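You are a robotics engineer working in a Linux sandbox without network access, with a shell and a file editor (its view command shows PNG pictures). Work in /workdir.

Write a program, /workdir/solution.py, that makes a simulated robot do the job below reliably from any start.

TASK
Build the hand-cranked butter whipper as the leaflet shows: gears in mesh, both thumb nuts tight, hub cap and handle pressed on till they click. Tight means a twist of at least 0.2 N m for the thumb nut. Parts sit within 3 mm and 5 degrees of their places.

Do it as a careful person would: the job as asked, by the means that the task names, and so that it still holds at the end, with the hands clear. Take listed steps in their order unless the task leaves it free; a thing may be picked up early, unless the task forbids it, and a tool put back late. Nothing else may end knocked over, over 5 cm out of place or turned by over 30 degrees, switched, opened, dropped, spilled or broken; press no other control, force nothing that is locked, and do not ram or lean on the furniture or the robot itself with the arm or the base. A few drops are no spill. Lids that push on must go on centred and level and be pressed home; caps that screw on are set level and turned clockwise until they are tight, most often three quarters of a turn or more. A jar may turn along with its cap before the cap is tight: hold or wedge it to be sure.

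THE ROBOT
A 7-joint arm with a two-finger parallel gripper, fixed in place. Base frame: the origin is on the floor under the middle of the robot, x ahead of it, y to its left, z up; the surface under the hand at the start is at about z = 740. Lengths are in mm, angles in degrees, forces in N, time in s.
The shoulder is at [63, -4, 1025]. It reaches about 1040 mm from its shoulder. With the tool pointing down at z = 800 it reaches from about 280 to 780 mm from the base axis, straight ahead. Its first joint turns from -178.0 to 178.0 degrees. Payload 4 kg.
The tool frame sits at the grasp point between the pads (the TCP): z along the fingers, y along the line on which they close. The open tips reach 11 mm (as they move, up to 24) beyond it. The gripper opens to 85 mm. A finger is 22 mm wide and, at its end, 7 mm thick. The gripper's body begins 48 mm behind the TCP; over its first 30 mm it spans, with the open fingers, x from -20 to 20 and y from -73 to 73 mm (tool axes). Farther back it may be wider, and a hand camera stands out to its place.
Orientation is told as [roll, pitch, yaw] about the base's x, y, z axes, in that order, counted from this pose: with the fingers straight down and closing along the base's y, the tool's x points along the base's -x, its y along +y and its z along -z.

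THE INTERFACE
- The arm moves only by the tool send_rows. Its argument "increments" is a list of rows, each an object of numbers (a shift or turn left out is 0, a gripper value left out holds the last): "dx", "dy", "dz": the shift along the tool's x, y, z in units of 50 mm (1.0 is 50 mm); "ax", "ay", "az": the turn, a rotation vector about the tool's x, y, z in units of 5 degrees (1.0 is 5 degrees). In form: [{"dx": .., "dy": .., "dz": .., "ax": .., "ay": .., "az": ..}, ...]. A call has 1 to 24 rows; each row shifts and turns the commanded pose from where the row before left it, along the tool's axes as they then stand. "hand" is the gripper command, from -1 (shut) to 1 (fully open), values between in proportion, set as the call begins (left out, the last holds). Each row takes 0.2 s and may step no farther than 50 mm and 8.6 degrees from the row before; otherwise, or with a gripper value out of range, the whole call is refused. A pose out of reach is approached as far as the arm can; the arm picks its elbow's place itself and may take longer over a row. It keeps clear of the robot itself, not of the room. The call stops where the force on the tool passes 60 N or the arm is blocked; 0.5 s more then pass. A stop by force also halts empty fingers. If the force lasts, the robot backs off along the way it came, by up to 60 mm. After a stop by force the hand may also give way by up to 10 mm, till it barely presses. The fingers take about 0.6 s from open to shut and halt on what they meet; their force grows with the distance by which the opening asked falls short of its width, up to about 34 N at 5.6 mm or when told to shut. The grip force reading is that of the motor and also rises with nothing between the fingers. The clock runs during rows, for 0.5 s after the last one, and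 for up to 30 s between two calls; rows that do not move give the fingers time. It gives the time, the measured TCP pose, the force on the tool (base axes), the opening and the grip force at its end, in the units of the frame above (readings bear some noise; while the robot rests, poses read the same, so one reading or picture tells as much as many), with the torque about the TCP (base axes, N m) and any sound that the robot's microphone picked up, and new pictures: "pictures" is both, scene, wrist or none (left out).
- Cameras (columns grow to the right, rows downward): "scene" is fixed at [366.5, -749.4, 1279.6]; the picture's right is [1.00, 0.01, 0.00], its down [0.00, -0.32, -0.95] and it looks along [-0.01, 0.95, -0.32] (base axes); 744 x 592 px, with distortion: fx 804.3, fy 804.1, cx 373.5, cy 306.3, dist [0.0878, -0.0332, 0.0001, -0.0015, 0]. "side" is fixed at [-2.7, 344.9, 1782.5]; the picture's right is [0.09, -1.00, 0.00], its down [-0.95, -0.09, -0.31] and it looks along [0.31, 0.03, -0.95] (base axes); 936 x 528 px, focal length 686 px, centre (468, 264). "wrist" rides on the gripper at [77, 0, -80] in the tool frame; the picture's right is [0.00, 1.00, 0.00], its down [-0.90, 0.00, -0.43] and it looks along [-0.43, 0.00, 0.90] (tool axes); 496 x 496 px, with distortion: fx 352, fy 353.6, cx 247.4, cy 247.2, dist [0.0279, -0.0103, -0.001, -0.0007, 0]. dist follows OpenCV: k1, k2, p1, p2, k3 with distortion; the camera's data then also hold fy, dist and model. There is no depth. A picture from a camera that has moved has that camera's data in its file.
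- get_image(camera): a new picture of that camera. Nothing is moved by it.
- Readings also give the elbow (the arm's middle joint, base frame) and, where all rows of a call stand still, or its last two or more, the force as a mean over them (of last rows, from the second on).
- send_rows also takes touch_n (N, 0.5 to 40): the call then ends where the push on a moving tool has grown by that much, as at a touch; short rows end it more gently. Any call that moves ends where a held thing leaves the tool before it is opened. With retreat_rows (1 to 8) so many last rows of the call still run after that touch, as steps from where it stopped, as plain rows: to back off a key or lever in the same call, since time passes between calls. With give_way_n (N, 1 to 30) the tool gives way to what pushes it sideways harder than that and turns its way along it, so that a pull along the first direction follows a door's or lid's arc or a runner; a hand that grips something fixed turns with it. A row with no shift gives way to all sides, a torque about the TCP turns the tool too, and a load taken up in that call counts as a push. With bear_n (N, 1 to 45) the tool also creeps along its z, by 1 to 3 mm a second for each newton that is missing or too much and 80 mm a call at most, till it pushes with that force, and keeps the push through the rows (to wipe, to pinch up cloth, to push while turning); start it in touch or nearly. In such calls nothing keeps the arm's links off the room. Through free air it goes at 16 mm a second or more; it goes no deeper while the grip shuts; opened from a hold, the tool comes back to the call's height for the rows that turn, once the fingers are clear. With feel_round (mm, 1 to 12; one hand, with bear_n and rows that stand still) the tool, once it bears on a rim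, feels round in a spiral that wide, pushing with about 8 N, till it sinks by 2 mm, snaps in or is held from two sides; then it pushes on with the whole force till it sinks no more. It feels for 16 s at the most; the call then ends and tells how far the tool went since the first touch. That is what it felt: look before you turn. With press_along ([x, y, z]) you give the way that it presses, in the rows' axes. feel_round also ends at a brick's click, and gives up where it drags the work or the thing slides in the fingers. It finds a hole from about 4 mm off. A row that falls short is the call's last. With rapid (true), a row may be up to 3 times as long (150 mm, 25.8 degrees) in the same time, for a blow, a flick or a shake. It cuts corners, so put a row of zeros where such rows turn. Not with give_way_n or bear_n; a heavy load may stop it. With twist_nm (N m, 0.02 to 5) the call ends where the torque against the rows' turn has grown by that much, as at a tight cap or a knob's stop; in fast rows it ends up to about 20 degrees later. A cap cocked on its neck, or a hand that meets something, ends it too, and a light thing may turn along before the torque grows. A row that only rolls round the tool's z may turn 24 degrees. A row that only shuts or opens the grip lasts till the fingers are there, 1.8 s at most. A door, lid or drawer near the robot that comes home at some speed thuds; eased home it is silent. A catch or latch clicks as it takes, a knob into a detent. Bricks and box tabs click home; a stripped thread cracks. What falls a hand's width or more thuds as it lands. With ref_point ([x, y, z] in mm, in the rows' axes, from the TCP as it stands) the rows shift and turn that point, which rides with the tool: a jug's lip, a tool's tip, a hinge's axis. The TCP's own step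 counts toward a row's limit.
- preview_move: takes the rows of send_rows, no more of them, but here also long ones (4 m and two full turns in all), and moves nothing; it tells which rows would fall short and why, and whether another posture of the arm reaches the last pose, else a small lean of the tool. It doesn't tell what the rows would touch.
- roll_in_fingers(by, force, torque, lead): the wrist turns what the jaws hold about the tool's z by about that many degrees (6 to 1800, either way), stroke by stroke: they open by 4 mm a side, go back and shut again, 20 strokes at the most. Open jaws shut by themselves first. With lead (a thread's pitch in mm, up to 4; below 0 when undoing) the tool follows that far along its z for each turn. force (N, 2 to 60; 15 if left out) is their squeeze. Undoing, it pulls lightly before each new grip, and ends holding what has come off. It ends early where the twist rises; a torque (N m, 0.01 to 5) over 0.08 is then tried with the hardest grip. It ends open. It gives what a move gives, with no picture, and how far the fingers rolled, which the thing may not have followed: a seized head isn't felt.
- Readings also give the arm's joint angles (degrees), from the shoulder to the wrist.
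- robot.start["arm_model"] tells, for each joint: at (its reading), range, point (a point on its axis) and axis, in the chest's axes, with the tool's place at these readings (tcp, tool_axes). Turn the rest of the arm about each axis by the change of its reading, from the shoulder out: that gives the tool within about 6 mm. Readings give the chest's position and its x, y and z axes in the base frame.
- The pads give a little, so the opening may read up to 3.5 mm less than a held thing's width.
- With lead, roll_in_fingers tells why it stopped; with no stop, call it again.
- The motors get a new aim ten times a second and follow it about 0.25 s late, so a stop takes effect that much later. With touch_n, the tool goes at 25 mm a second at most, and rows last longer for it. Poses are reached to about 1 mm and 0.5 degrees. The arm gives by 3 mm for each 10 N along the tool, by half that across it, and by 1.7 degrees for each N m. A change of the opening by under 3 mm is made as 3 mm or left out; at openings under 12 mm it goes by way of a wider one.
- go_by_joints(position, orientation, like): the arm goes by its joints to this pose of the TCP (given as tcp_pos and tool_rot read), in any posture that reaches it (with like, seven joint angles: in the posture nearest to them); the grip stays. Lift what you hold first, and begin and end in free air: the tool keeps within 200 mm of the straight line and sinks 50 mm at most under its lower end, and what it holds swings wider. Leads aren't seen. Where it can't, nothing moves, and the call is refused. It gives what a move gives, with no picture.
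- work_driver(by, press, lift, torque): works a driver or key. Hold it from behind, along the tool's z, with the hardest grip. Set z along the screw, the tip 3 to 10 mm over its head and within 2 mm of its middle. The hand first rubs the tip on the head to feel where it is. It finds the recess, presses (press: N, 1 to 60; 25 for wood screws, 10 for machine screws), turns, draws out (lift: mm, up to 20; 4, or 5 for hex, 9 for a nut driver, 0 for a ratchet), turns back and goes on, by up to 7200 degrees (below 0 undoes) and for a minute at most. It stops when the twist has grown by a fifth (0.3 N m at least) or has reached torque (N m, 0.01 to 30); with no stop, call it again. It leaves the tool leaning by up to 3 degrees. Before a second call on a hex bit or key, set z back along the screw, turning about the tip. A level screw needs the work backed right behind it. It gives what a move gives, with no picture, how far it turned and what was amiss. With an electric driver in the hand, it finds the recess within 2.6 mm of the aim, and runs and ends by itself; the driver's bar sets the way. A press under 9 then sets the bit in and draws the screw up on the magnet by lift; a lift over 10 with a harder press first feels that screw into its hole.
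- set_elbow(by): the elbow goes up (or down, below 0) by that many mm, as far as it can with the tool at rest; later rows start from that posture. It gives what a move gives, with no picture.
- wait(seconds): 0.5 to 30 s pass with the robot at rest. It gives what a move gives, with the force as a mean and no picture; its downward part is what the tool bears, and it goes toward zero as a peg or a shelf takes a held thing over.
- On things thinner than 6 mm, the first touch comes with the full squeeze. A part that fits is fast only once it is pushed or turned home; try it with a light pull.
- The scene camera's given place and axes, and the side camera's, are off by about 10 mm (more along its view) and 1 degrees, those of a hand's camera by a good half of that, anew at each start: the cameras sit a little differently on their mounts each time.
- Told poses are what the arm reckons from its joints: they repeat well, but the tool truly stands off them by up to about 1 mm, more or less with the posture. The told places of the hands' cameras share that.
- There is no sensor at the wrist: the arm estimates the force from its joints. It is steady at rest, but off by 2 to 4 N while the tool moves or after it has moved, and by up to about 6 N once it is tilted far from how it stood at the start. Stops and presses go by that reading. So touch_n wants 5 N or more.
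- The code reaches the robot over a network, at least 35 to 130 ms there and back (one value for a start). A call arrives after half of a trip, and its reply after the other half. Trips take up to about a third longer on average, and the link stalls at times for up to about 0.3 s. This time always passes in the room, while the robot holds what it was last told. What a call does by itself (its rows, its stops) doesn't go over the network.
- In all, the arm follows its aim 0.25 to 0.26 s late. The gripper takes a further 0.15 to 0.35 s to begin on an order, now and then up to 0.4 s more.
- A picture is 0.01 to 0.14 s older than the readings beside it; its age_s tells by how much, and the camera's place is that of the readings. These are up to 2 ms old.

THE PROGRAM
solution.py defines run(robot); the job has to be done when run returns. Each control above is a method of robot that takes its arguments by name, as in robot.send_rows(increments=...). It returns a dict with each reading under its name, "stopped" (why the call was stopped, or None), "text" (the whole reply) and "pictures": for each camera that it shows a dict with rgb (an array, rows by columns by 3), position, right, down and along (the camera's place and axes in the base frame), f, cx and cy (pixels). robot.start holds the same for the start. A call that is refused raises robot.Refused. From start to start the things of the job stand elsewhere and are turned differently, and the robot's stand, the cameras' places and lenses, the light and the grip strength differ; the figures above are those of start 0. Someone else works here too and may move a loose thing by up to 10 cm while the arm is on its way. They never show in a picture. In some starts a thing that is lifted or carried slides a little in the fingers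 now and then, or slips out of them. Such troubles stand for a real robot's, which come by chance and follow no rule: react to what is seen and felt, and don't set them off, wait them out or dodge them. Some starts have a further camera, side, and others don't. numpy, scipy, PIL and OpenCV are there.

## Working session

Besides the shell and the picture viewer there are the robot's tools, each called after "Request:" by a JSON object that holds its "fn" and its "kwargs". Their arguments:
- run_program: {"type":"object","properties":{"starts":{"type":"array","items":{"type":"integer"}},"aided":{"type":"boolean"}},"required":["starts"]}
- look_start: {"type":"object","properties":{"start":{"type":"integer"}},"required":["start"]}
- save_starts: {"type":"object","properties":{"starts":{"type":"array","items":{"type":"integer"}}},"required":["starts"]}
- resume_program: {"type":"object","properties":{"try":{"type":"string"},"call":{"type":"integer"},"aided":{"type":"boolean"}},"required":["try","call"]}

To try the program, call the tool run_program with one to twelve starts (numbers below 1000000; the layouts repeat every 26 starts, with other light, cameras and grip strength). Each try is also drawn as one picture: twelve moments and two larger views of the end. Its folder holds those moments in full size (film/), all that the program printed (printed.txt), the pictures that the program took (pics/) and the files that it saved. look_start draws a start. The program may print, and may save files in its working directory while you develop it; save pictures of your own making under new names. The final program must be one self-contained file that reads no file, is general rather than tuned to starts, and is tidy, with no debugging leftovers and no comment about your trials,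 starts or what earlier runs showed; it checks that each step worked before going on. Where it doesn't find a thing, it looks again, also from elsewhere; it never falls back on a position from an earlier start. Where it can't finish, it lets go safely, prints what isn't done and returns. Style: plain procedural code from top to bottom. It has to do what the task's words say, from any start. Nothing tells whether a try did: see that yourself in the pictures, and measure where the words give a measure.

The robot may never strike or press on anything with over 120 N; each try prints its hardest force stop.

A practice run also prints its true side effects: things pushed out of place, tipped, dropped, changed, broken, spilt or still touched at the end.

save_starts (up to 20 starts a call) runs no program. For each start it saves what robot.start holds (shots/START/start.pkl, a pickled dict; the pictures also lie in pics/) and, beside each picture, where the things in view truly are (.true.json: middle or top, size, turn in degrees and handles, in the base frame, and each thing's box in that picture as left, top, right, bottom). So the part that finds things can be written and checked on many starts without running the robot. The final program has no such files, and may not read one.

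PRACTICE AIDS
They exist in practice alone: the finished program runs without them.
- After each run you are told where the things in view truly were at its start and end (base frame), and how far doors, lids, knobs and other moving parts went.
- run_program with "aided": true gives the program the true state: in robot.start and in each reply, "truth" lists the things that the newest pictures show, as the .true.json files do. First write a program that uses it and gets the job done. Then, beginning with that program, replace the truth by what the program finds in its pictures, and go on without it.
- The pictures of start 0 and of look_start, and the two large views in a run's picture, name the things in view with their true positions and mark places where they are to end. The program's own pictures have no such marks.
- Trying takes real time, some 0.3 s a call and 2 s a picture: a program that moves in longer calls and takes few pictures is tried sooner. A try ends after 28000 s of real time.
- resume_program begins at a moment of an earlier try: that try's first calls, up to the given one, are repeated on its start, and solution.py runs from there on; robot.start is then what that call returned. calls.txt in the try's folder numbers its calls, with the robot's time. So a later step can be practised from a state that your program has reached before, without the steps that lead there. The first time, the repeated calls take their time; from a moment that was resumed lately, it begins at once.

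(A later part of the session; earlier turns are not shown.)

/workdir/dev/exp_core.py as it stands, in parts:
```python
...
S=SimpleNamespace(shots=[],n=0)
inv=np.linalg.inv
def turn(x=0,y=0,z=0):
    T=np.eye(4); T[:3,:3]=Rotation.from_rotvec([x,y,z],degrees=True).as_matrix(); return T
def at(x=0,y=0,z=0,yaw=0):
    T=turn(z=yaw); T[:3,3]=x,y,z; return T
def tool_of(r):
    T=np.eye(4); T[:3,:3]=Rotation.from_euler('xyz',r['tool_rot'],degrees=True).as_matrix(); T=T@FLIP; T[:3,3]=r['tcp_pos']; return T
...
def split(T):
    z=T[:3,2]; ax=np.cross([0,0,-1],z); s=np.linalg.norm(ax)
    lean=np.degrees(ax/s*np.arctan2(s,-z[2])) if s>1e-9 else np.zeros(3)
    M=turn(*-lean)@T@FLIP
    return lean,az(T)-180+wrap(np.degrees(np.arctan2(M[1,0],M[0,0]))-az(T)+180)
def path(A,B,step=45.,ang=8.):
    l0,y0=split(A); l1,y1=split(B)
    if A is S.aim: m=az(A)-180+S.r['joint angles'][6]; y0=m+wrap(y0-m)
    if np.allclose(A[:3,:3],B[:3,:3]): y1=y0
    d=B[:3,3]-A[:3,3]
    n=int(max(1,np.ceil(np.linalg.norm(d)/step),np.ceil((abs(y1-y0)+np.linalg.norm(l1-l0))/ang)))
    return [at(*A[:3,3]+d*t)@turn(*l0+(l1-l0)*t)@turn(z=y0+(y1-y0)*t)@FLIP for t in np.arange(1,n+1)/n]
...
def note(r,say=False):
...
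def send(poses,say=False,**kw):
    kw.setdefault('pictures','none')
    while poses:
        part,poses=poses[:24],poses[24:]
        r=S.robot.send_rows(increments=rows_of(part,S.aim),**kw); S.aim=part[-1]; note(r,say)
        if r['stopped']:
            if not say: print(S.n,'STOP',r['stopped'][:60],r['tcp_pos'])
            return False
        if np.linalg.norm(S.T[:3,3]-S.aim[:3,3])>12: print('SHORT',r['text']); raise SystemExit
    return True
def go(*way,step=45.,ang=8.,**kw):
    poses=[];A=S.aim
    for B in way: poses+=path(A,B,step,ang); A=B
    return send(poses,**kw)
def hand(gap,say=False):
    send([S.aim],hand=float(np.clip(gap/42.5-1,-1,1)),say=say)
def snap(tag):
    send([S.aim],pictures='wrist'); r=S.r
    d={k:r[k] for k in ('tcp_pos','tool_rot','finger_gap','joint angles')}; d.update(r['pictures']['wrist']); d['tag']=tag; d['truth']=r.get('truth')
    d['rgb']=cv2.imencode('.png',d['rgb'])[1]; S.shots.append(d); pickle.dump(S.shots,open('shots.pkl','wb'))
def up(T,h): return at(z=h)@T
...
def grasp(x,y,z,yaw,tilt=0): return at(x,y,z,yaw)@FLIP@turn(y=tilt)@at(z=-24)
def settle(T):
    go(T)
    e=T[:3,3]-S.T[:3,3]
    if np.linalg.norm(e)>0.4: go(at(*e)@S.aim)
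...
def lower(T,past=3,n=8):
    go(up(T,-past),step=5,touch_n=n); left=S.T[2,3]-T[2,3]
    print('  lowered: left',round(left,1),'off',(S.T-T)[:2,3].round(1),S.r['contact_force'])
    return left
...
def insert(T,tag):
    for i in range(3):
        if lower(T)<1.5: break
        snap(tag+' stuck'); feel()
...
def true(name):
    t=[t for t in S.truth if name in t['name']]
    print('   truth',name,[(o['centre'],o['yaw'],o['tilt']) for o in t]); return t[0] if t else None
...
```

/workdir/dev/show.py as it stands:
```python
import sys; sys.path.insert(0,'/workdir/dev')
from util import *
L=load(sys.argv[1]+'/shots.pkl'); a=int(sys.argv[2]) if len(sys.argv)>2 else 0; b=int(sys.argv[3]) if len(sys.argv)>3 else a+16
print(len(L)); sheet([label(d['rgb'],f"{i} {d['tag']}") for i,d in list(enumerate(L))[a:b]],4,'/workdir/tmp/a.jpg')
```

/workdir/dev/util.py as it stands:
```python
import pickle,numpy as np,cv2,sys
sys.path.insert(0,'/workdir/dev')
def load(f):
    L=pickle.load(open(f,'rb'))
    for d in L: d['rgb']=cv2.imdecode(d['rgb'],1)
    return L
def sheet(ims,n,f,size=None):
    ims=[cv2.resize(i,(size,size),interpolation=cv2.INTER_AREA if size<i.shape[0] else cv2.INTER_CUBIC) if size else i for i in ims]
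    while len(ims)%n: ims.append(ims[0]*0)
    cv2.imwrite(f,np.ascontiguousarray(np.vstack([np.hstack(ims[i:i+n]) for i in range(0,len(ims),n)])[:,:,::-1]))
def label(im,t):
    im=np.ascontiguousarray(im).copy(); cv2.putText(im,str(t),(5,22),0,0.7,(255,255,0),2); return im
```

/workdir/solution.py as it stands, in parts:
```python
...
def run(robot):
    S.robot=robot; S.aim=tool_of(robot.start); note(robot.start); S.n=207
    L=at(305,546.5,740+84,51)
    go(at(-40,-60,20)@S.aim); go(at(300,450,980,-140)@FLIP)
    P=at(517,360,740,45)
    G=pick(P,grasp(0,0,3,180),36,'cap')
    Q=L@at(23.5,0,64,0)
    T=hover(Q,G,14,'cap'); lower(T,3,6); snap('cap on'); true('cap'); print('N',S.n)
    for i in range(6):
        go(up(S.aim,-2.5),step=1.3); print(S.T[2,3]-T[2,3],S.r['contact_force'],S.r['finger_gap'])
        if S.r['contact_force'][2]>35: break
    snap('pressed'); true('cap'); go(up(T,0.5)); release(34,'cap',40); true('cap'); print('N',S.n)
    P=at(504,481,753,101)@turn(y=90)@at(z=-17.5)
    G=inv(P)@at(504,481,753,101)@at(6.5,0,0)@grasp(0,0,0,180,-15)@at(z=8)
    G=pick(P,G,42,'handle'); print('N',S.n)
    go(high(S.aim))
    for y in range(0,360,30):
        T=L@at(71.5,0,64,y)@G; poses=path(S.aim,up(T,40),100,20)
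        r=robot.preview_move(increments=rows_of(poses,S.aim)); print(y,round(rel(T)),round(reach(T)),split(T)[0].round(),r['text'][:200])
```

Request:
{"fn": "resume_program", "kwargs": {"try": "016_start0", "call": 207, "aided": true}}

```text
start 0: the program ran to its end; ended at 698 s after 22 calls; force stops 1, the hardest at 60 N; side effects: wh wheel is still touched; picture: runs/017_start0/film.png
truly, at the start (base frame, mm): whipper base middle [305.0, 546.0, 807.0], turned -129.0 degrees; whipper bowl middle [53.0, 608.0, 775.0], turned 44.0 degrees; geared lid middle [148.0, 766.0, 772.0], turned 36.0 degrees; bridge bar middle [603.0, 305.0, 755.0], turned 43.0 degrees; wire beater middle [233.0, 653.0, 780.0], turned 28.0 degrees; brass pinion middle [408.0, 498.0, 745.0], turned -136.0 degrees; blue double gear middle [287.0, 360.0, 751.0], turned 127.0 degrees; red crank gear middle [383.0, 277.0, 767.0], turned -106.0 degrees; crank arm middle [273.0, 722.0, 753.0], turned -48.0 degrees; black spacer sleeve middle [472.0, 201.0, 753.0], turned 69.0 degrees; black spacer sleeve middle [475.0, 267.0, 753.0], turned 85.0 degrees; thumb nut middle [424.0, 217.0, 746.0], turned 47.0 degrees; thumb nut middle [479.0, 398.0, 746.0], turned 141.0 degrees; black hub cap middle [517.0, 360.0, 746.0], turned 102.0 degrees; wooden crank handle middle [504.0, 481.0, 753.0], turned 101.0 degrees; bar rest middle [603.0, 305.0, 746.0], turned -47.0 degrees
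truly, at the end (base frame, mm): whipper base middle [305.0, 547.0, 807.0], turned -129.0 degrees; whipper bowl middle [305.0, 546.0, 789.0], turned -14.0 degrees; geared lid middle [304.0, 547.0, 844.0], turned 51.0 degrees; bridge bar middle [305.0, 547.0, 859.0], turned 51.0 degrees; brass pinion middle [304.0, 546.0, 835.0], turned -130.0 degrees; blue double gear middle [280.0, 573.0, 842.0], turned 136.0 degrees; red crank gear middle [320.0, 565.0, 870.0], turned -69.0 degrees; crank arm middle [335.0, 585.0, 890.0], turned 51.0 degrees; black spacer sleeve middle [262.0, 494.0, 843.0], turned 75.0 degrees; black spacer sleeve middle [348.0, 599.0, 843.0], turned 91.0 degrees; thumb nut middle [348.0, 599.0, 868.0], turned 109.0 degrees; thumb nut middle [262.0, 494.0, 868.0], turned 126.0 degrees; black hub cap middle [531.0, 377.0, 746.0], turned 103.0 degrees; wooden crank handle middle [504.0, 481.0, 753.0], turned 101.0 degrees; whipper leaflet middle [529.0, 703.0, 873.0], turned -45.0 degrees; lid rest middle [148.0, 766.0, 746.0], turned -54.0 degrees
cap rel -173 reach 584
214 STOP stopped in row 1: the force on the tool passed its limit at  [515.0, 361.3, 762.7]
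  gap 0.0 force 27.7 [-1.5, -0.1, 2.9]
  lifted 0.0 [-0.9, -0.9, -0.3] [0.12, -0.27, -0.18]
cap place rel -195 reach 652
223 STOP stopped in row 4: the force on the tool changed by as much a [319.1, 565.4, 920.6]
  lowered: left 9.0 off [1. 0.] [-0.1, 0.3, 1.4]
   truth cap [([531.0, 377.0, 746.0], 103.0, 0)]
N 224
9.0 [-0.5, -0.1, 3.7] 0.0
9.0 [0.1, -1.4, 8.6] 0.0
8.799999999999955 [0.0, -1.6, 10.3] 0.0
8.899999999999977 [-1.2, -2.8, 14.5] 0.0
SHORT clock: 698.2
tcp_pos: [319.4, 566.7, 920.5]
tool_rot: [0.0, 0.4, -129.8]
contact_force: [-0.9, -3.1, 17.0]
ft_torque: [0.16, -0.04, -0.05]
finger_gap: 0.0
grasp_force: 24.0
joint angles: [74.5, 49.3, 22.2, 55.5, -17.1, 77.5, -5.7]
elbow: [150.9, 306.8, 1297.0]
joints allow a turn about the tool's z of: [190.0, -200.0]
chest position: [-0.3, -0.3, 1025.0]
chest axes: [[1.0, 0.0, 0.0002], [0.0, 1.0, 0.0003], [-0.0002, -0.0003, 1.0]]
stops so far: 1, the hardest at 60 N
```

```bash
cd /workdir && python3 dev/show.py runs/017_start0 0 4; python3 -c "
import pickle
for d in pickle.load(open(f'runs/017_start0/shots.pkl','rb')): print(d['tag'],d['tcp_pos'],d['tool_rot'],[t['centre'] for t in d['truth'] if 'cap' in t['name']])
"; grep -n STOP runs/017_start0/printed.txt
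```

```text
5
cap above [515.8, 358.9, 826.2] [-0.1, -0.2, -135.4] [[517.0, 360.0, 746.0]]
cap around [515.2, 361.2, 762.7] [0.0, 0.0, -135.4] [[525.0, 376.0, 746.0]]
cap lifted [517.2, 359.7, 791.9] [0.0, 0.0, -135.4] [[531.0, 377.0, 746.0]]
cap hover [318.5, 565.5, 926.1] [0.1, -0.2, -129.8] [[531.0, 377.0, 746.0]]
cap on [319.1, 565.5, 920.6] [0.1, -0.2, -129.8] [[531.0, 377.0, 746.0]]
2:214 STOP stopped in row 1: the force on the tool passed its limit at  [515.0, 361.3, 762.7]
6:223 STOP stopped in row 4: the force on the tool changed by as much a [319.1, 565.4, 920.6]
```

View /workdir/tmp/a.jpg

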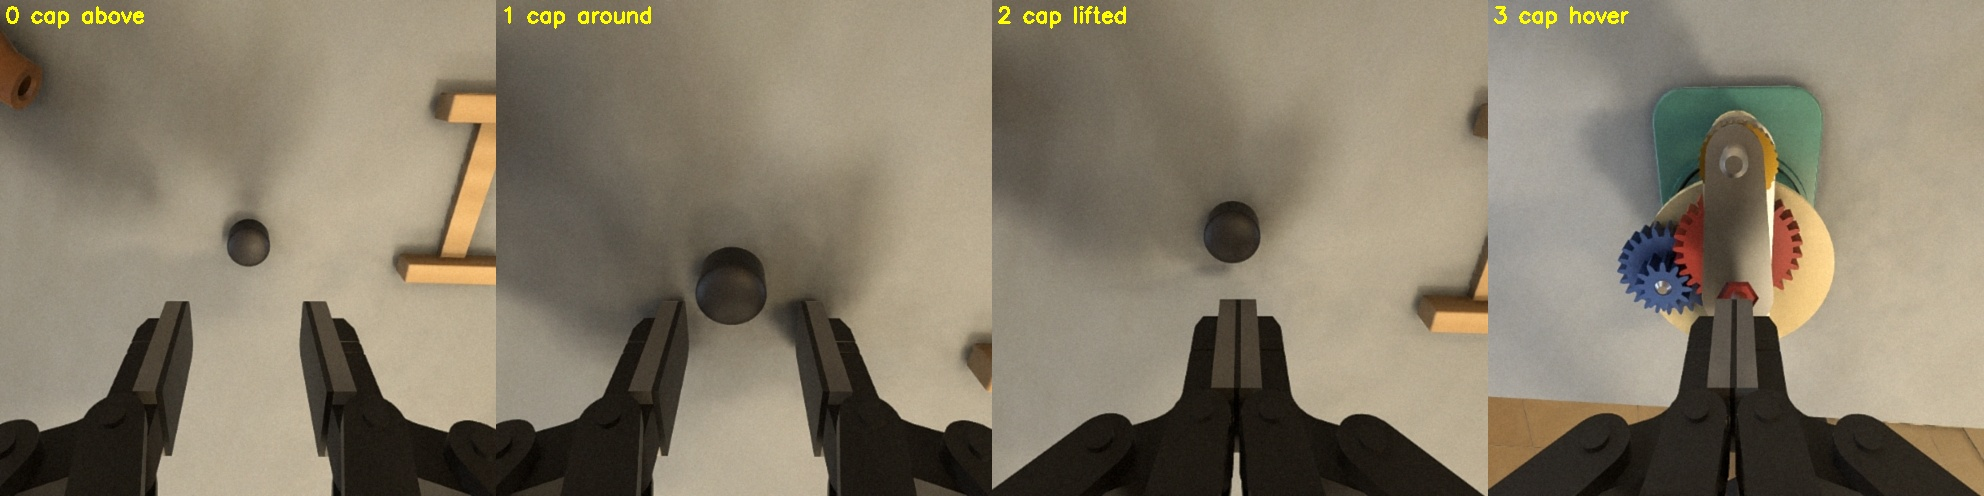

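```bash
cd /workdir && tail -23 runs/017_start0/calls.txt | tr '\n' ';'; cp dev/exp1.py dev/exp2.py; cat > dev/exp1.py <<'EOF'
def run(robot):
    S.robot=robot; S.aim=tool_of(robot.start); note(robot.start); S.n=212
    print(S.r['tcp_pos'],S.r['contact_force'],S.r['finger_gap']); snap('x'); true('cap')
EOF
cat dev/exp_core.py dev/exp1.py > solution.py
```

```text
207 665.2 s send_rows;208 666.7 s send_rows;209 672.1 s send_rows;210 673.2 s send_rows;211 676.1 s send_rows;212 677.0 s send_rows;213 678.0 s send_rows;214 679.4 s send_rows;215 680.2 s send_rows;216 681.6 s send_rows;217 682.9 s send_rows;218 683.7 s send_rows;219 687.5 s send_rows;220 689.3 s send_rows;221 690.1 s send_rows;222 690.9 s send_rows;223 692.3 s send_rows;224 693.1 s send_rows;225 694.2 s send_rows;226 695.2 s send_rows;227 696.2 s send_rows;228 697.2 s send_rows;229 698.2 s send_rows;
```

Request:
{"fn": "resume_program", "kwargs": {"try": "017_start0", "call": 213, "aided": true}}

```text
start 0: the program ran to its end; ended at 679 s after 1 calls; force stops 0; side effects: wh cap is still touched; picture: runs/018_start0/film.png
truly, at the start (base frame, mm): whipper base middle [305.0, 546.0, 807.0], turned -129.0 degrees; whipper bowl middle [53.0, 608.0, 775.0], turned 44.0 degrees; geared lid middle [148.0, 766.0, 772.0], turned 36.0 degrees; bridge bar middle [603.0, 305.0, 755.0], turned 43.0 degrees; wire beater middle [233.0, 653.0, 780.0], turned 28.0 degrees; brass pinion middle [408.0, 498.0, 745.0], turned -136.0 degrees; blue double gear middle [287.0, 360.0, 751.0], turned 127.0 degrees; red crank gear middle [383.0, 277.0, 767.0], turned -106.0 degrees; crank arm middle [273.0, 722.0, 753.0], turned -48.0 degrees; black spacer sleeve middle [472.0, 201.0,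 753.0], turned 69.0 degrees; black spacer sleeve middle [475.0, 267.0, 753.0], turned 85.0 degrees; thumb nut middle [424.0, 217.0, 746.0], turned 47.0 degrees; thumb nut middle [479.0, 398.0, 746.0], turned 141.0 degrees; black hub cap middle [517.0, 360.0, 746.0], turned 102.0 degrees; wooden crank handle middle [504.0, 481.0, 753.0], turned 101.0 degrees; bar rest middle [603.0, 305.0, 746.0], turned -47.0 degrees
truly, at the end (base frame, mm): whipper base middle [305.0, 547.0, 807.0], turned -129.0 degrees; whipper bowl middle [305.0, 546.0, 789.0], turned -14.0 degrees; geared lid middle [304.0, 547.0, 844.0], turned 51.0 degrees; bridge bar middle [305.0, 547.0, 859.0], turned 51.0 degrees; brass pinion middle [304.0, 546.0, 835.0], turned -130.0 degrees; blue double gear middle [280.0, 573.0, 842.0], turned 136.0 degrees; red crank gear middle [319.0, 564.0, 870.0], turned -69.0 degrees; crank arm middle [334.0, 583.0, 891.0], turned 51.0 degrees; black spacer sleeve middle [262.0, 494.0, 843.0], turned 75.0 degrees; black spacer sleeve middle [348.0, 599.0, 843.0], turned 91.0 degrees; thumb nut middle [348.0, 599.0, 868.0], turned 109.0 degrees; thumb nut middle [262.0, 494.0, 868.0], turned 126.0 degrees; black hub cap middle [534.0, 360.0, 746.0], turned 103.0 degrees; wooden crank handle middle [504.0, 481.0, 753.0], turned 101.0 degrees; bar rest middle [603.0, 305.0, 746.0], turned -47.0 degrees; copper onion dome middle [576.0, 117.0, 780.0], turned -45.0 degrees
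[518.6, 357.9, 773.2] [-0.8, -3.4, 12.3] 37.2
   truth cap [([534.0, 360.0, 746.0], 103.0, 0)]
```

```bash
cd /workdir
python3 - <<'EOF'
s=open('/workdir/dev/exp2.py').read()
s=s.replace("S.n=207","S.n=214").replace("go(at(-40,-60,20)@S.aim); go(at(300,450,980,-140)@FLIP)","go(up(S.aim,50)); S.aim=S.T.copy()").replace("at(517,360,740,45)","at(534,360,740,45)")
open('/workdir/dev/exp1.py','w').write(s)
s=open('/workdir/dev/exp_core.py').read()
s=s.replace("S.aim[:3,3])>12","S.aim[:3,3])>20")
open('/workdir/dev/exp_core.py','w').write(s)
EOF
cat dev/exp_core.py dev/exp1.py > solution.py
```

```text
(no output)
```

Request:
{"fn": "resume_program", "kwargs": {"try": "018_start0", "call": 214, "aided": true}}

```text
start 0: the program ran to its end; ended at 722 s after 47 calls; force stops 0; side effects: wh knob is still touched; picture: runs/019_start0/film.png
truly, at the start (base frame, mm): whipper base middle [305.0, 546.0, 807.0], turned -129.0 degrees; whipper bowl middle [53.0, 608.0, 775.0], turned 44.0 degrees; geared lid middle [148.0, 766.0, 772.0], turned 36.0 degrees; bridge bar middle [603.0, 305.0, 755.0], turned 43.0 degrees; wire beater middle [233.0, 653.0, 780.0], turned 28.0 degrees; brass pinion middle [408.0, 498.0, 745.0], turned -136.0 degrees; blue double gear middle [287.0, 360.0, 751.0], turned 127.0 degrees; red crank gear middle [383.0, 277.0, 767.0], turned -106.0 degrees; crank arm middle [273.0, 722.0, 753.0], turned -48.0 degrees; black spacer sleeve middle [472.0, 201.0, 753.0], turned 69.0 degrees; black spacer sleeve middle [475.0, 267.0, 753.0], turned 85.0 degrees; thumb nut middle [424.0, 217.0, 746.0], turned 47.0 degrees; thumb nut middle [479.0, 398.0, 746.0], turned 141.0 degrees; black hub cap middle [517.0, 360.0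, 746.0], turned 102.0 degrees; wooden crank handle middle [504.0, 481.0, 753.0], turned 101.0 degrees; bar rest middle [603.0, 305.0, 746.0], turned -47.0 degrees
truly, at the end (base frame, mm): whipper base middle [305.0, 547.0, 807.0], turned -129.0 degrees; whipper bowl middle [305.0, 546.0, 789.0], turned -14.0 degrees; geared lid middle [304.0, 547.0, 844.0], turned 51.0 degrees; bridge bar middle [305.0, 547.0, 859.0], turned 51.0 degrees; brass pinion middle [304.0, 546.0, 835.0], turned -130.0 degrees; blue double gear middle [280.0, 573.0, 842.0], turned 136.0 degrees; red crank gear middle [320.0, 565.0, 870.0], turned -69.0 degrees; crank arm middle [335.0, 584.0, 891.0], turned 51.0 degrees; black spacer sleeve middle [262.0, 494.0, 843.0], turned 75.0 degrees; black spacer sleeve middle [348.0, 599.0, 843.0], turned 91.0 degrees; thumb nut middle [348.0, 599.0, 868.0], turned 109.0 degrees; thumb nut middle [262.0, 494.0, 868.0], turned 126.0 degrees; black hub cap middle [320.0, 566.0, 896.0], turned 107.0 degrees; wooden crank handle middle [463.0, 436.0, 975.0], turned 12.0 degrees; whipper leaflet middle [529.0, 703.0, 873.0], turned -45.0 degrees; bar rest middle [603.0, 305.0, 746.0], turned -47.0 degrees
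cap rel -172 reach 597
  gap 19.9 force 33.7 [-0.9, -0.7, 0.7]
  lifted 19.9 [0.0, -0.8, -0.2] [0.2, -0.08, -0.15]
cap place rel -194 reach 652
228 STOP stopped in row 4: the force on the tool changed by as much a [319.4, 565.4, 916.1]
  lowered: left 2.5 off [0.1 0.8] [-0.7, -0.6, 1.1]
   truth cap [([319.0, 564.0, 897.0], 108.0, 0)]
N 229
2.2999999999999545 [-0.8, -2.6, 5.5] 19.9
2.199999999999932 [-1.1, -3.1, 8.2] 19.9
1.1000000000000227 [-0.3, -2.5, 9.0] 19.9
1.0 [0.4, -1.1, 11.9] 19.9
1.0 [0.3, -2.6, 16.0] 19.9
1.0 [0.0, -3.4, 18.9] 19.9
   truth cap [([320.0, 565.0, 896.0], 107.0, 1)]
   truth cap [([320.0, 566.0, 896.0], 107.0, 3)]
N 240
handle rel -127 reach 713
  gap 25.9 force 33.6 [0.0, -0.4, 0.2]
  lifted 25.9 [-0.6, -0.5, 0.2] [0.18, -0.11, 0.05]
N 248
0 -194 370 [ 58. -47.   0.] every row is in reach
30 -163 379 [ 74. -12.   0.] every row is in reach
60 -132 508 [70. 27.  0.] every row is in reach
90 -102 671 [47. 58.  0.] every row is in reach
120 -72 817 [12. 74.  0.] would fall short: row 2, 3, 4, 5, 6, 7, 8 (row 2: joint 6 at its end (1 is at the shoulder); short by 15.0 mm and 9.0 degrees; no clear posture reaches the last pose from here; it does with the tool t
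150 -42 924 [-27.  70.   0.] would fall short: row 1, 2, 3, 4, 5, 6, 7, 8, 9 (row 1: joint 6 at its end (1 is at the shoulder); short by 4.0 mm and 2.0 degrees; no clear posture reaches the last pose from here)
180 -13 978 [-58.  47.   0.] would fall short: row 1, 2, 3, 4, 5, 6, 7, 8, 9, 10 (row 1: joint 6 at its end (1 is at the shoulder); short by 4.0 mm and 3.0 degrees; no clear posture reaches the last pose from here)
210 -344 974 [-74.  12.   0.] would fall short: row 2, 3, 4, 5, 6, 7, 8, 9, 10, 11, 12, 13, 14 (row 2: joint 6 at its end (1 is at the shoulder); short by 10.0 mm and 9.0 degrees; no clear posture reaches the last pose from here)
240 -314 914 [-70. -27.  -0.] would fall short: row 3, 4, 5, 6, 7, 8, 9, 10, 11, 12 (row 3: joint 6 at its end (1 is at the shoulder); short by 18.0 mm and 16.0 degrees; no clear posture reaches the last pose from here)
270 -284 802 [-47. -58.  -0.] would fall short: row 7, 8, 9, 10, 11 (row 7: joint 6 at its end (1 is at the shoulder); short by 13.0 mm and 10.0 degrees; no clear posture reaches the last pose from here; it does with the tool turn
300 -254 652 [-12. -74.  -0.] every row is in reach
330 -224 490 [ 27. -70.   0.] every row is in reach
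```

```bash
cd /workdir && cat > dev/exp1.py <<'EOF'
def run(robot):
    S.robot=robot; S.aim=tool_of(robot.start); note(robot.start); S.n=249
    L=at(305,546.8,740+84,51)
    P=at(504,481,753,101)@turn(y=90)@at(z=-17.5)
    G=inv(P)@at(504,481,753,101)@at(6.5,0,0)@grasp(0,0,0,180,-15)@at(z=8)
    T=L@at(71.5,0,64,60)@G
    go(up(T,80)); print(S.r['joint angles']); snap('handle high'); settle(up(T,22)); snap('handle hover'); print(S.r['joint angles']); true('handle')
    lower(T,3,6); snap('handle on'); true('handle'); print('N',S.n)
    for i in range(12):
        go(up(S.aim,-1.5),step=1.5); print(round(S.T[2,3]-T[2,3],1),S.r['contact_force'],end=';')
        if S.r['contact_force'][2]>30: break
    snap('pressed'); true('handle'); true('crank arm'); A=S.aim.copy(); A[2,3]=S.T[2,3]; go(A); hand(40); go(up(S.aim@at(z=-30),40)); snap('released'); true('handle'); print('N',S.n)
    V=L@at(23.5,0,64+13+24+1,0)@FLIP@turn(z=180)
    go(up(S.aim,40),up(V,50),hand=-1); settle(up(V,12)); go(up(V,-5),touch_n=6,step=4); print('cap top',S.T[2,3]-24)
    for i in range(12):
        go(up(S.aim,-2),step=1); print(round(S.T[2,3]-24,1),S.r['contact_force'],end=';')
        if S.r['contact_force'][2]>40: break
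    go(up(V,40)); snap('cap pressed'); true('cap'); print('N',S.n)
EOF
cat dev/exp_core.py dev/exp1.py > solution.py
```

```text
(no output)
```

Request:
{"fn": "resume_program", "kwargs": {"try": "019_start0", "call": 249, "aided": true}}

```text
start 0: the program ran to its end; ended at 763 s after 39 calls; force stops 0; side effects: wh cap is still touched; picture: runs/020_start0/film.png
truly, at the start (base frame, mm): whipper base middle [305.0, 546.0, 807.0], turned -129.0 degrees; whipper bowl middle [53.0, 608.0, 775.0], turned 44.0 degrees; geared lid middle [148.0, 766.0, 772.0], turned 36.0 degrees; bridge bar middle [603.0, 305.0, 755.0], turned 43.0 degrees; wire beater middle [233.0, 653.0, 780.0], turned 28.0 degrees; brass pinion middle [408.0, 498.0, 745.0], turned -136.0 degrees; blue double gear middle [287.0, 360.0, 751.0], turned 127.0 degrees; red crank gear middle [383.0, 277.0, 767.0], turned -106.0 degrees; crank arm middle [273.0, 722.0, 753.0], turned -48.0 degrees; black spacer sleeve middle [472.0, 201.0, 753.0], turned 69.0 degrees; black spacer sleeve middle [475.0, 267.0, 753.0], turned 85.0 degrees; thumb nut middle [424.0, 217.0, 746.0], turned 47.0 degrees; thumb nut middle [479.0, 398.0, 746.0], turned 141.0 degrees; black hub cap middle [517.0, 360.0, 746.0], turned 102.0 degrees; wooden crank handle middle [504.0, 481.0, 753.0], turned 101.0 degrees; bar rest middle [603.0, 305.0, 746.0], turned -47.0 degrees
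truly, at the end (base frame, mm): whipper base middle [305.0, 547.0, 807.0], turned -129.0 degrees; whipper bowl middle [305.0, 546.0, 789.0], turned -14.0 degrees; geared lid middle [304.0, 547.0, 844.0], turned 51.0 degrees; bridge bar middle [305.0, 547.0, 859.0], turned 51.0 degrees; brass pinion middle [304.0, 546.0, 835.0], turned -130.0 degrees; blue double gear middle [280.0, 573.0, 842.0], turned 136.0 degrees; red crank gear middle [320.0, 566.0, 870.0], turned -70.0 degrees; crank arm middle [335.0, 585.0, 891.0], turned 51.0 degrees; black spacer sleeve middle [262.0, 494.0, 843.0], turned 75.0 degrees; black spacer sleeve middle [348.0, 599.0, 843.0], turned 91.0 degrees; thumb nut middle [348.0, 599.0, 868.0], turned 109.0 degrees; thumb nut middle [262.0, 494.0, 868.0], turned 126.0 degrees; black hub cap middle [320.0, 566.0, 896.0], turned 107.0 degrees; wooden crank handle middle [424.0, 594.0, 753.0], turned -99.0 degrees; whipper leaflet middle [529.0, 703.0, 873.0], turned -45.0 degrees; lid rest middle [148.0, 766.0, 746.0], turned -54.0 degrees
[18.3, 51.5, -32.2, 92.5, -76.9, 48.0, 135.9]
[18.8, 57.8, -31.4, 93.3, -79.6, 47.0, 144.4]
   truth handle [([349.0, 602.0, 927.0], -68.0, 0)]
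255 STOP stopped in row 5: the force on the tool changed by as much a [354.4, 587.7, 929.3]
  lowered: left 13.2 off [-1.1 -0.2] [0.4, -1.4, 6.4]
   truth handle [([349.0, 602.0, 919.0], -68.0, 0)]
N 256
13.4 [0.3, -1.1, 7.8];13.3 [-0.1, -2.0, 9.3];13.3 [0.0, -2.4, 10.6];13.2 [0.1, -3.2, 13.3];13.2 [0.1, -3.5, 14.8];13.0 [0.0, -3.9, 17.2];12.9 [0.0, -4.4, 18.6];12.8 [0.4, -3.0, 19.6];11.3 [0.9, -4.5, 20.4];10.1 [1.3, -4.8, 20.7];8.7 [0.9, -4.5, 19.7];7.3 [0.5, -4.4, 19.9];   truth handle [([349.0, 602.0, 919.0], -67.0, 1)]
   truth crank arm [([335.0, 585.0, 890.0], 51.0, 5)]
   truth handle [([424.0, 594.0, 753.0], -99.0, 90)]
N 273
277 STOP stopped in row 5: the force on the tool changed by as much a [319.6, 565.5, 926.5]
cap top 902.5
902.3 [-1.0, -1.2, 2.7];902.2 [-1.3, -1.6, 5.7];902.1 [-2.1, -2.1, 8.7];902.0 [-2.2, -2.1, 10.5];902.0 [-2.9, -3.3, 12.5];902.0 [-4.2, -4.9, 15.3];901.9 [-3.8, -5.1, 18.0];901.7 [-4.8, -4.8, 21.0];901.7 [-5.4, -5.5, 23.7];901.7 [-5.2, -7.2, 26.4];SHORT clock: 763.3
tcp_pos: [319.2, 565.6, 925.7]
tool_rot: [-0.5, 0.5, -129.1]
contact_force: [-6.1, -7.1, 29.0]
ft_torque: [0.0, -0.07, -0.06]
finger_gap: 0.0
grasp_force: 23.6
joint angles: [73.4, 48.6, 20.0, 55.5, -15.7, 77.5, -5.6]
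elbow: [156.0, 302.1, 1301.0]
joints allow a turn about the tool's z of: [190.0, -200.0]
chest position: [-0.4, -0.6, 1024.7]
chest axes: [[1.0, 0.0, 0.0004], [0.0, 1.0, 0.0007], [-0.0004, -0.0007, 1.0]]
```

```bash
cd /workdir && python3 - <<'EOF'
import sys; sys.path.insert(0,'/workdir/dev')
from util import *
L=load('runs/019_start0/shots.pkl')[2:]+load('runs/020_start0/shots.pkl')+load('runs/016_start0/shots.pkl')[-4:-1]
sheet([label(d['rgb'],f"{i} {d['tag']}") for i,d in enumerate(L)][:16],4,'/workdir/tmp/a.jpg')
EOF
cat > dev/exp1.py <<'EOF'
def run(robot):
    S.robot=robot; S.aim=tool_of(robot.start); note(robot.start); S.n=277
    for n in (20,30,40,45):
        note(robot.send_rows(increments=[{}]*10,bear_n=n,pictures='none'),True); print(list(S.r.keys())[-8:])
    S.aim=S.T.copy(); go(up(S.aim,70)); snap('cap pressed'); true('cap'); print('N',S.n)
EOF
cat dev/exp_core.py dev/exp1.py > solution.py
```

```text
(no output)
```

View /workdir/tmp/a.jpg

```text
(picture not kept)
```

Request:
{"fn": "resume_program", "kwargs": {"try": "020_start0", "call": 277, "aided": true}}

```text
start 0: the program ran to its end; ended at 764 s after 5 calls; force stops 0; side effects: none; picture: runs/021_start0/film.png
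truly, at the start (base frame, mm): whipper base middle [305.0, 546.0, 807.0], turned -129.0 degrees; whipper bowl middle [53.0, 608.0, 775.0], turned 44.0 degrees; geared lid middle [148.0, 766.0, 772.0], turned 36.0 degrees; bridge bar middle [603.0, 305.0, 755.0], turned 43.0 degrees; wire beater middle [233.0, 653.0, 780.0], turned 28.0 degrees; brass pinion middle [408.0, 498.0, 745.0], turned -136.0 degrees; blue double gear middle [287.0, 360.0, 751.0], turned 127.0 degrees; red crank gear middle [383.0, 277.0, 767.0], turned -106.0 degrees; crank arm middle [273.0, 722.0, 753.0], turned -48.0 degrees; black spacer sleeve middle [472.0, 201.0, 753.0], turned 69.0 degrees; black spacer sleeve middle [475.0, 267.0, 753.0], turned 85.0 degrees; thumb nut middle [424.0, 217.0, 746.0], turned 47.0 degrees; thumb nut middle [479.0, 398.0, 746.0], turned 141.0 degrees; black hub cap middle [517.0, 360.0, 746.0], turned 102.0 degrees; wooden crank handle middle [504.0, 481.0, 753.0], turned 101.0 degrees; bar rest middle [603.0, 305.0, 746.0], turned -47.0 degrees
truly, at the end (base frame, mm): whipper base middle [305.0, 547.0, 807.0], turned -129.0 degrees; whipper bowl middle [305.0, 546.0, 789.0], turned -14.0 degrees; geared lid middle [305.0, 547.0, 844.0], turned 51.0 degrees; bridge bar middle [305.0, 547.0, 859.0], turned 51.0 degrees; brass pinion middle [304.0, 546.0, 835.0], turned -130.0 degrees; blue double gear middle [280.0, 573.0, 842.0], turned 136.0 degrees; red crank gear middle [320.0, 565.0, 870.0], turned -70.0 degrees; crank arm middle [335.0, 585.0, 891.0], turned 51.0 degrees; black spacer sleeve middle [262.0, 494.0, 843.0], turned 75.0 degrees; black spacer sleeve middle [348.0, 599.0, 843.0], turned 91.0 degrees; thumb nut middle [348.0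, 599.0, 868.0], turned 109.0 degrees; thumb nut middle [262.0, 494.0, 868.0], turned 126.0 degrees; black hub cap middle [320.0, 566.0, 896.0], turned 107.0 degrees; wooden crank handle middle [424.0, 594.0, 753.0], turned -99.0 degrees; whipper leaflet middle [529.0, 703.0, 873.0], turned -45.0 degrees; lid rest middle [148.0, 766.0, 746.0], turned -54.0 degrees
278 tcp_pos: [319.2, 565.1, 926.0] | tool_rot: [-0.3, 0.3, -129.0] | mean force: [-2.47, -3.41, 17.15] | ft_torque: [0.08, -0.04, -0.1] | finger_gap: 0.0 | joint angles: [73.4, 48.8, 20.1, 55.1, -15.6, 78.0, -5.6]
['grasp_force', 'joint angles', 'elbow', "joints allow a turn about the tool's z of", 'chest position', 'chest axes', 'truth', 'pictures']
279 tcp_pos: [319.1, 565.4, 925.7] | tool_rot: [-0.4, 0.5, -129.0] | mean force: [-4.29, -6.36, 28.52] | ft_torque: [-0.04, 0.0, -0.11] | finger_gap: 0.0 | joint angles: [73.4, 48.7, 20.0, 55.4, -15.6, 77.6, -5.6]
['grasp_force', 'joint angles', 'elbow', "joints allow a turn about the tool's z of", 'chest position', 'chest axes', 'truth', 'pictures']
280 tcp_pos: [319.1, 565.8, 925.6] | tool_rot: [-0.5, 0.7, -129.0] | mean force: [-6.12, -9.48, 38.79] | ft_torque: [-0.17, 0.06, -0.12] | finger_gap: 0.0 | joint angles: [73.4, 48.6, 19.9, 55.5, -15.6, 77.4, -5.6]
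['grasp_force', 'joint angles', 'elbow', "joints allow a turn about the tool's z of", 'chest position', 'chest axes', 'truth', 'pictures']
281 tcp_pos: [319.0, 566.1, 925.8] | tool_rot: [-0.5, 0.8, -129.0] | mean force: [-6.66, -11.04, 44.42] | ft_torque: [-0.22, 0.1, -0.1] | finger_gap: 0.0 | joint angles: [73.4, 48.6, 19.9, 55.6, -15.5, 77.3, -5.7]
['grasp_force', 'joint angles', 'elbow', "joints allow a turn about the tool's z of", 'chest position', 'chest axes', 'truth', 'pictures']
SHORT clock: 763.6
tcp_pos: [319.7, 566.5, 962.1]
tool_rot: [0.2, 0.0, -129.0]
contact_force: [-1.3, -1.6, 0.8]
ft_torque: [0.26, -0.23, 0.01]
finger_gap: 0.0
grasp_force: 27.1
joint angles: [72.8, 48.0, 19.6, 49.6, -14.4, 84.3, -6.9]
elbow: [158.2, 298.1, 1305.1]
joints allow a turn about the tool's z of: [180.0, -200.0]
chest position: [-0.1, 0.3, 1025.0]
chest axes: [[1.0, 0.0, 0.0], [0.0, 1.0, -0.0001], [0.0, 0.0001, 1.0]]
```

```bash
cd /workdir && cat > dev/exp1.py <<'EOF'
def run(robot):
    S.robot=robot; S.aim=tool_of(robot.start); note(robot.start); S.n=229
    known=set(robot.start); z0=S.T[2,3]
    def rep():
        print(round(S.T[2,3]-z0,1),S.r['contact_force'],[l for l in S.r['text'].split('\n') if l.split(':')[0] not in known])
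    for i in range(8):
        go(up(S.aim,-2.5),step=1.3); rep()
    snap('x'); true('cap'); true('crank')
    for i in range(8):
        go(up(S.aim,4),step=2); rep()
    snap('x'); true('cap'); true('crank')
EOF
cat dev/exp_core.py dev/exp1.py > solution.py; sed -i 's/S.aim\[:3,3\])>20/S.aim[:3,3])>40/' solution.py dev/exp_core.py
```

```text
(no output)
```

Request:
{"fn": "resume_program", "kwargs": {"try": "019_start0", "call": 229, "aided": true}}

```text
start 0: the program ran to its end; ended at 716 s after 18 calls; force stops 0; side effects: wh cap is still touched; picture: runs/022_start0/film.png
truly, at the start (base frame, mm): whipper base middle [305.0, 546.0, 807.0], turned -129.0 degrees; whipper bowl middle [53.0, 608.0, 775.0], turned 44.0 degrees; geared lid middle [148.0, 766.0, 772.0], turned 36.0 degrees; bridge bar middle [603.0, 305.0, 755.0], turned 43.0 degrees; wire beater middle [233.0, 653.0, 780.0], turned 28.0 degrees; brass pinion middle [408.0, 498.0, 745.0], turned -136.0 degrees; blue double gear middle [287.0, 360.0, 751.0], turned 127.0 degrees; red crank gear middle [383.0, 277.0, 767.0], turned -106.0 degrees; crank arm middle [273.0, 722.0, 753.0], turned -48.0 degrees; black spacer sleeve middle [472.0, 201.0, 753.0], turned 69.0 degrees; black spacer sleeve middle [475.0, 267.0, 753.0], turned 85.0 degrees; thumb nut middle [424.0, 217.0, 746.0], turned 47.0 degrees; thumb nut middle [479.0, 398.0, 746.0], turned 141.0 degrees; black hub cap middle [517.0, 360.0, 746.0], turned 102.0 degrees; wooden crank handle middle [504.0, 481.0, 753.0], turned 101.0 degrees; bar rest middle [603.0, 305.0, 746.0], turned -47.0 degrees
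truly, at the end (base frame, mm): whipper base middle [305.0, 547.0, 807.0], turned -129.0 degrees; whipper bowl middle [305.0, 546.0, 789.0], turned -14.0 degrees; geared lid middle [304.0, 547.0, 844.0], turned 51.0 degrees; bridge bar middle [305.0, 547.0, 859.0], turned 51.0 degrees; brass pinion middle [304.0, 546.0, 835.0], turned -131.0 degrees; blue double gear middle [280.0, 573.0, 842.0], turned 136.0 degrees; red crank gear middle [320.0, 565.0, 870.0], turned -70.0 degrees; crank arm middle [335.0, 584.0, 891.0], turned 50.0 degrees; black spacer sleeve middle [262.0, 494.0, 843.0], turned 75.0 degrees; black spacer sleeve middle [348.0, 599.0, 843.0], turned 91.0 degrees; thumb nut middle [348.0, 599.0, 868.0], turned 109.0 degrees; thumb nut middle [262.0, 494.0, 868.0], turned 126.0 degrees; black hub cap middle [318.0, 565.0, 912.0], turned 106.0 degrees; wooden crank handle middle [504.0, 481.0, 753.0], turned 101.0 degrees; whipper leaflet middle [529.0, 703.0, 873.0], turned -45.0 degrees; lid rest middle [148.0, 766.0, 746.0], turned -54.0 degrees
-0.1 [-0.9, -2.6, 5.7] []
-0.2 [-1.1, -2.8, 8.2] []
-1.3 [-0.3, -2.3, 9.6] ['heard: snap']
-1.4 [0.5, -1.0, 12.5] []
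-1.4 [-0.6, -2.2, 16.3] []
-1.4 [-0.9, -2.8, 18.8] []
-1.6 [-2.2, -4.3, 22.5] []
-3.3 [-1.9, -4.5, 23.2] []
   truth cap [([320.0, 566.0, 896.0], 106.0, 1)]
   truth crank [([319.0, 565.0, 870.0], -69.0, 1), ([334.0, 584.0, 892.0], 51.0, 1), ([504.0, 481.0, 753.0], 101.0, 90)]
-3.3 [-1.5, -3.5, 18.7] []
-3.3 [-0.8, -2.0, 13.2] []
-3.2 [-0.1, -0.6, 7.8] []
-3.2 [1.3, 0.7, 3.3] []
-0.4 [-0.9, 1.4, -0.2] []
0.2 [-1.0, 1.3, -7.4] []
0.6 [-1.5, 0.7, -14.9] []
20.5 [-1.6, 0.0, 5.0] ['heard: pop']
   truth cap [([318.0, 565.0, 912.0], 106.0, 1)]
   truth crank [([320.0, 565.0, 870.0], -70.0, 1), ([335.0, 584.0, 891.0], 50.0, 5), ([504.0, 481.0, 753.0], 101.0, 90)]
```

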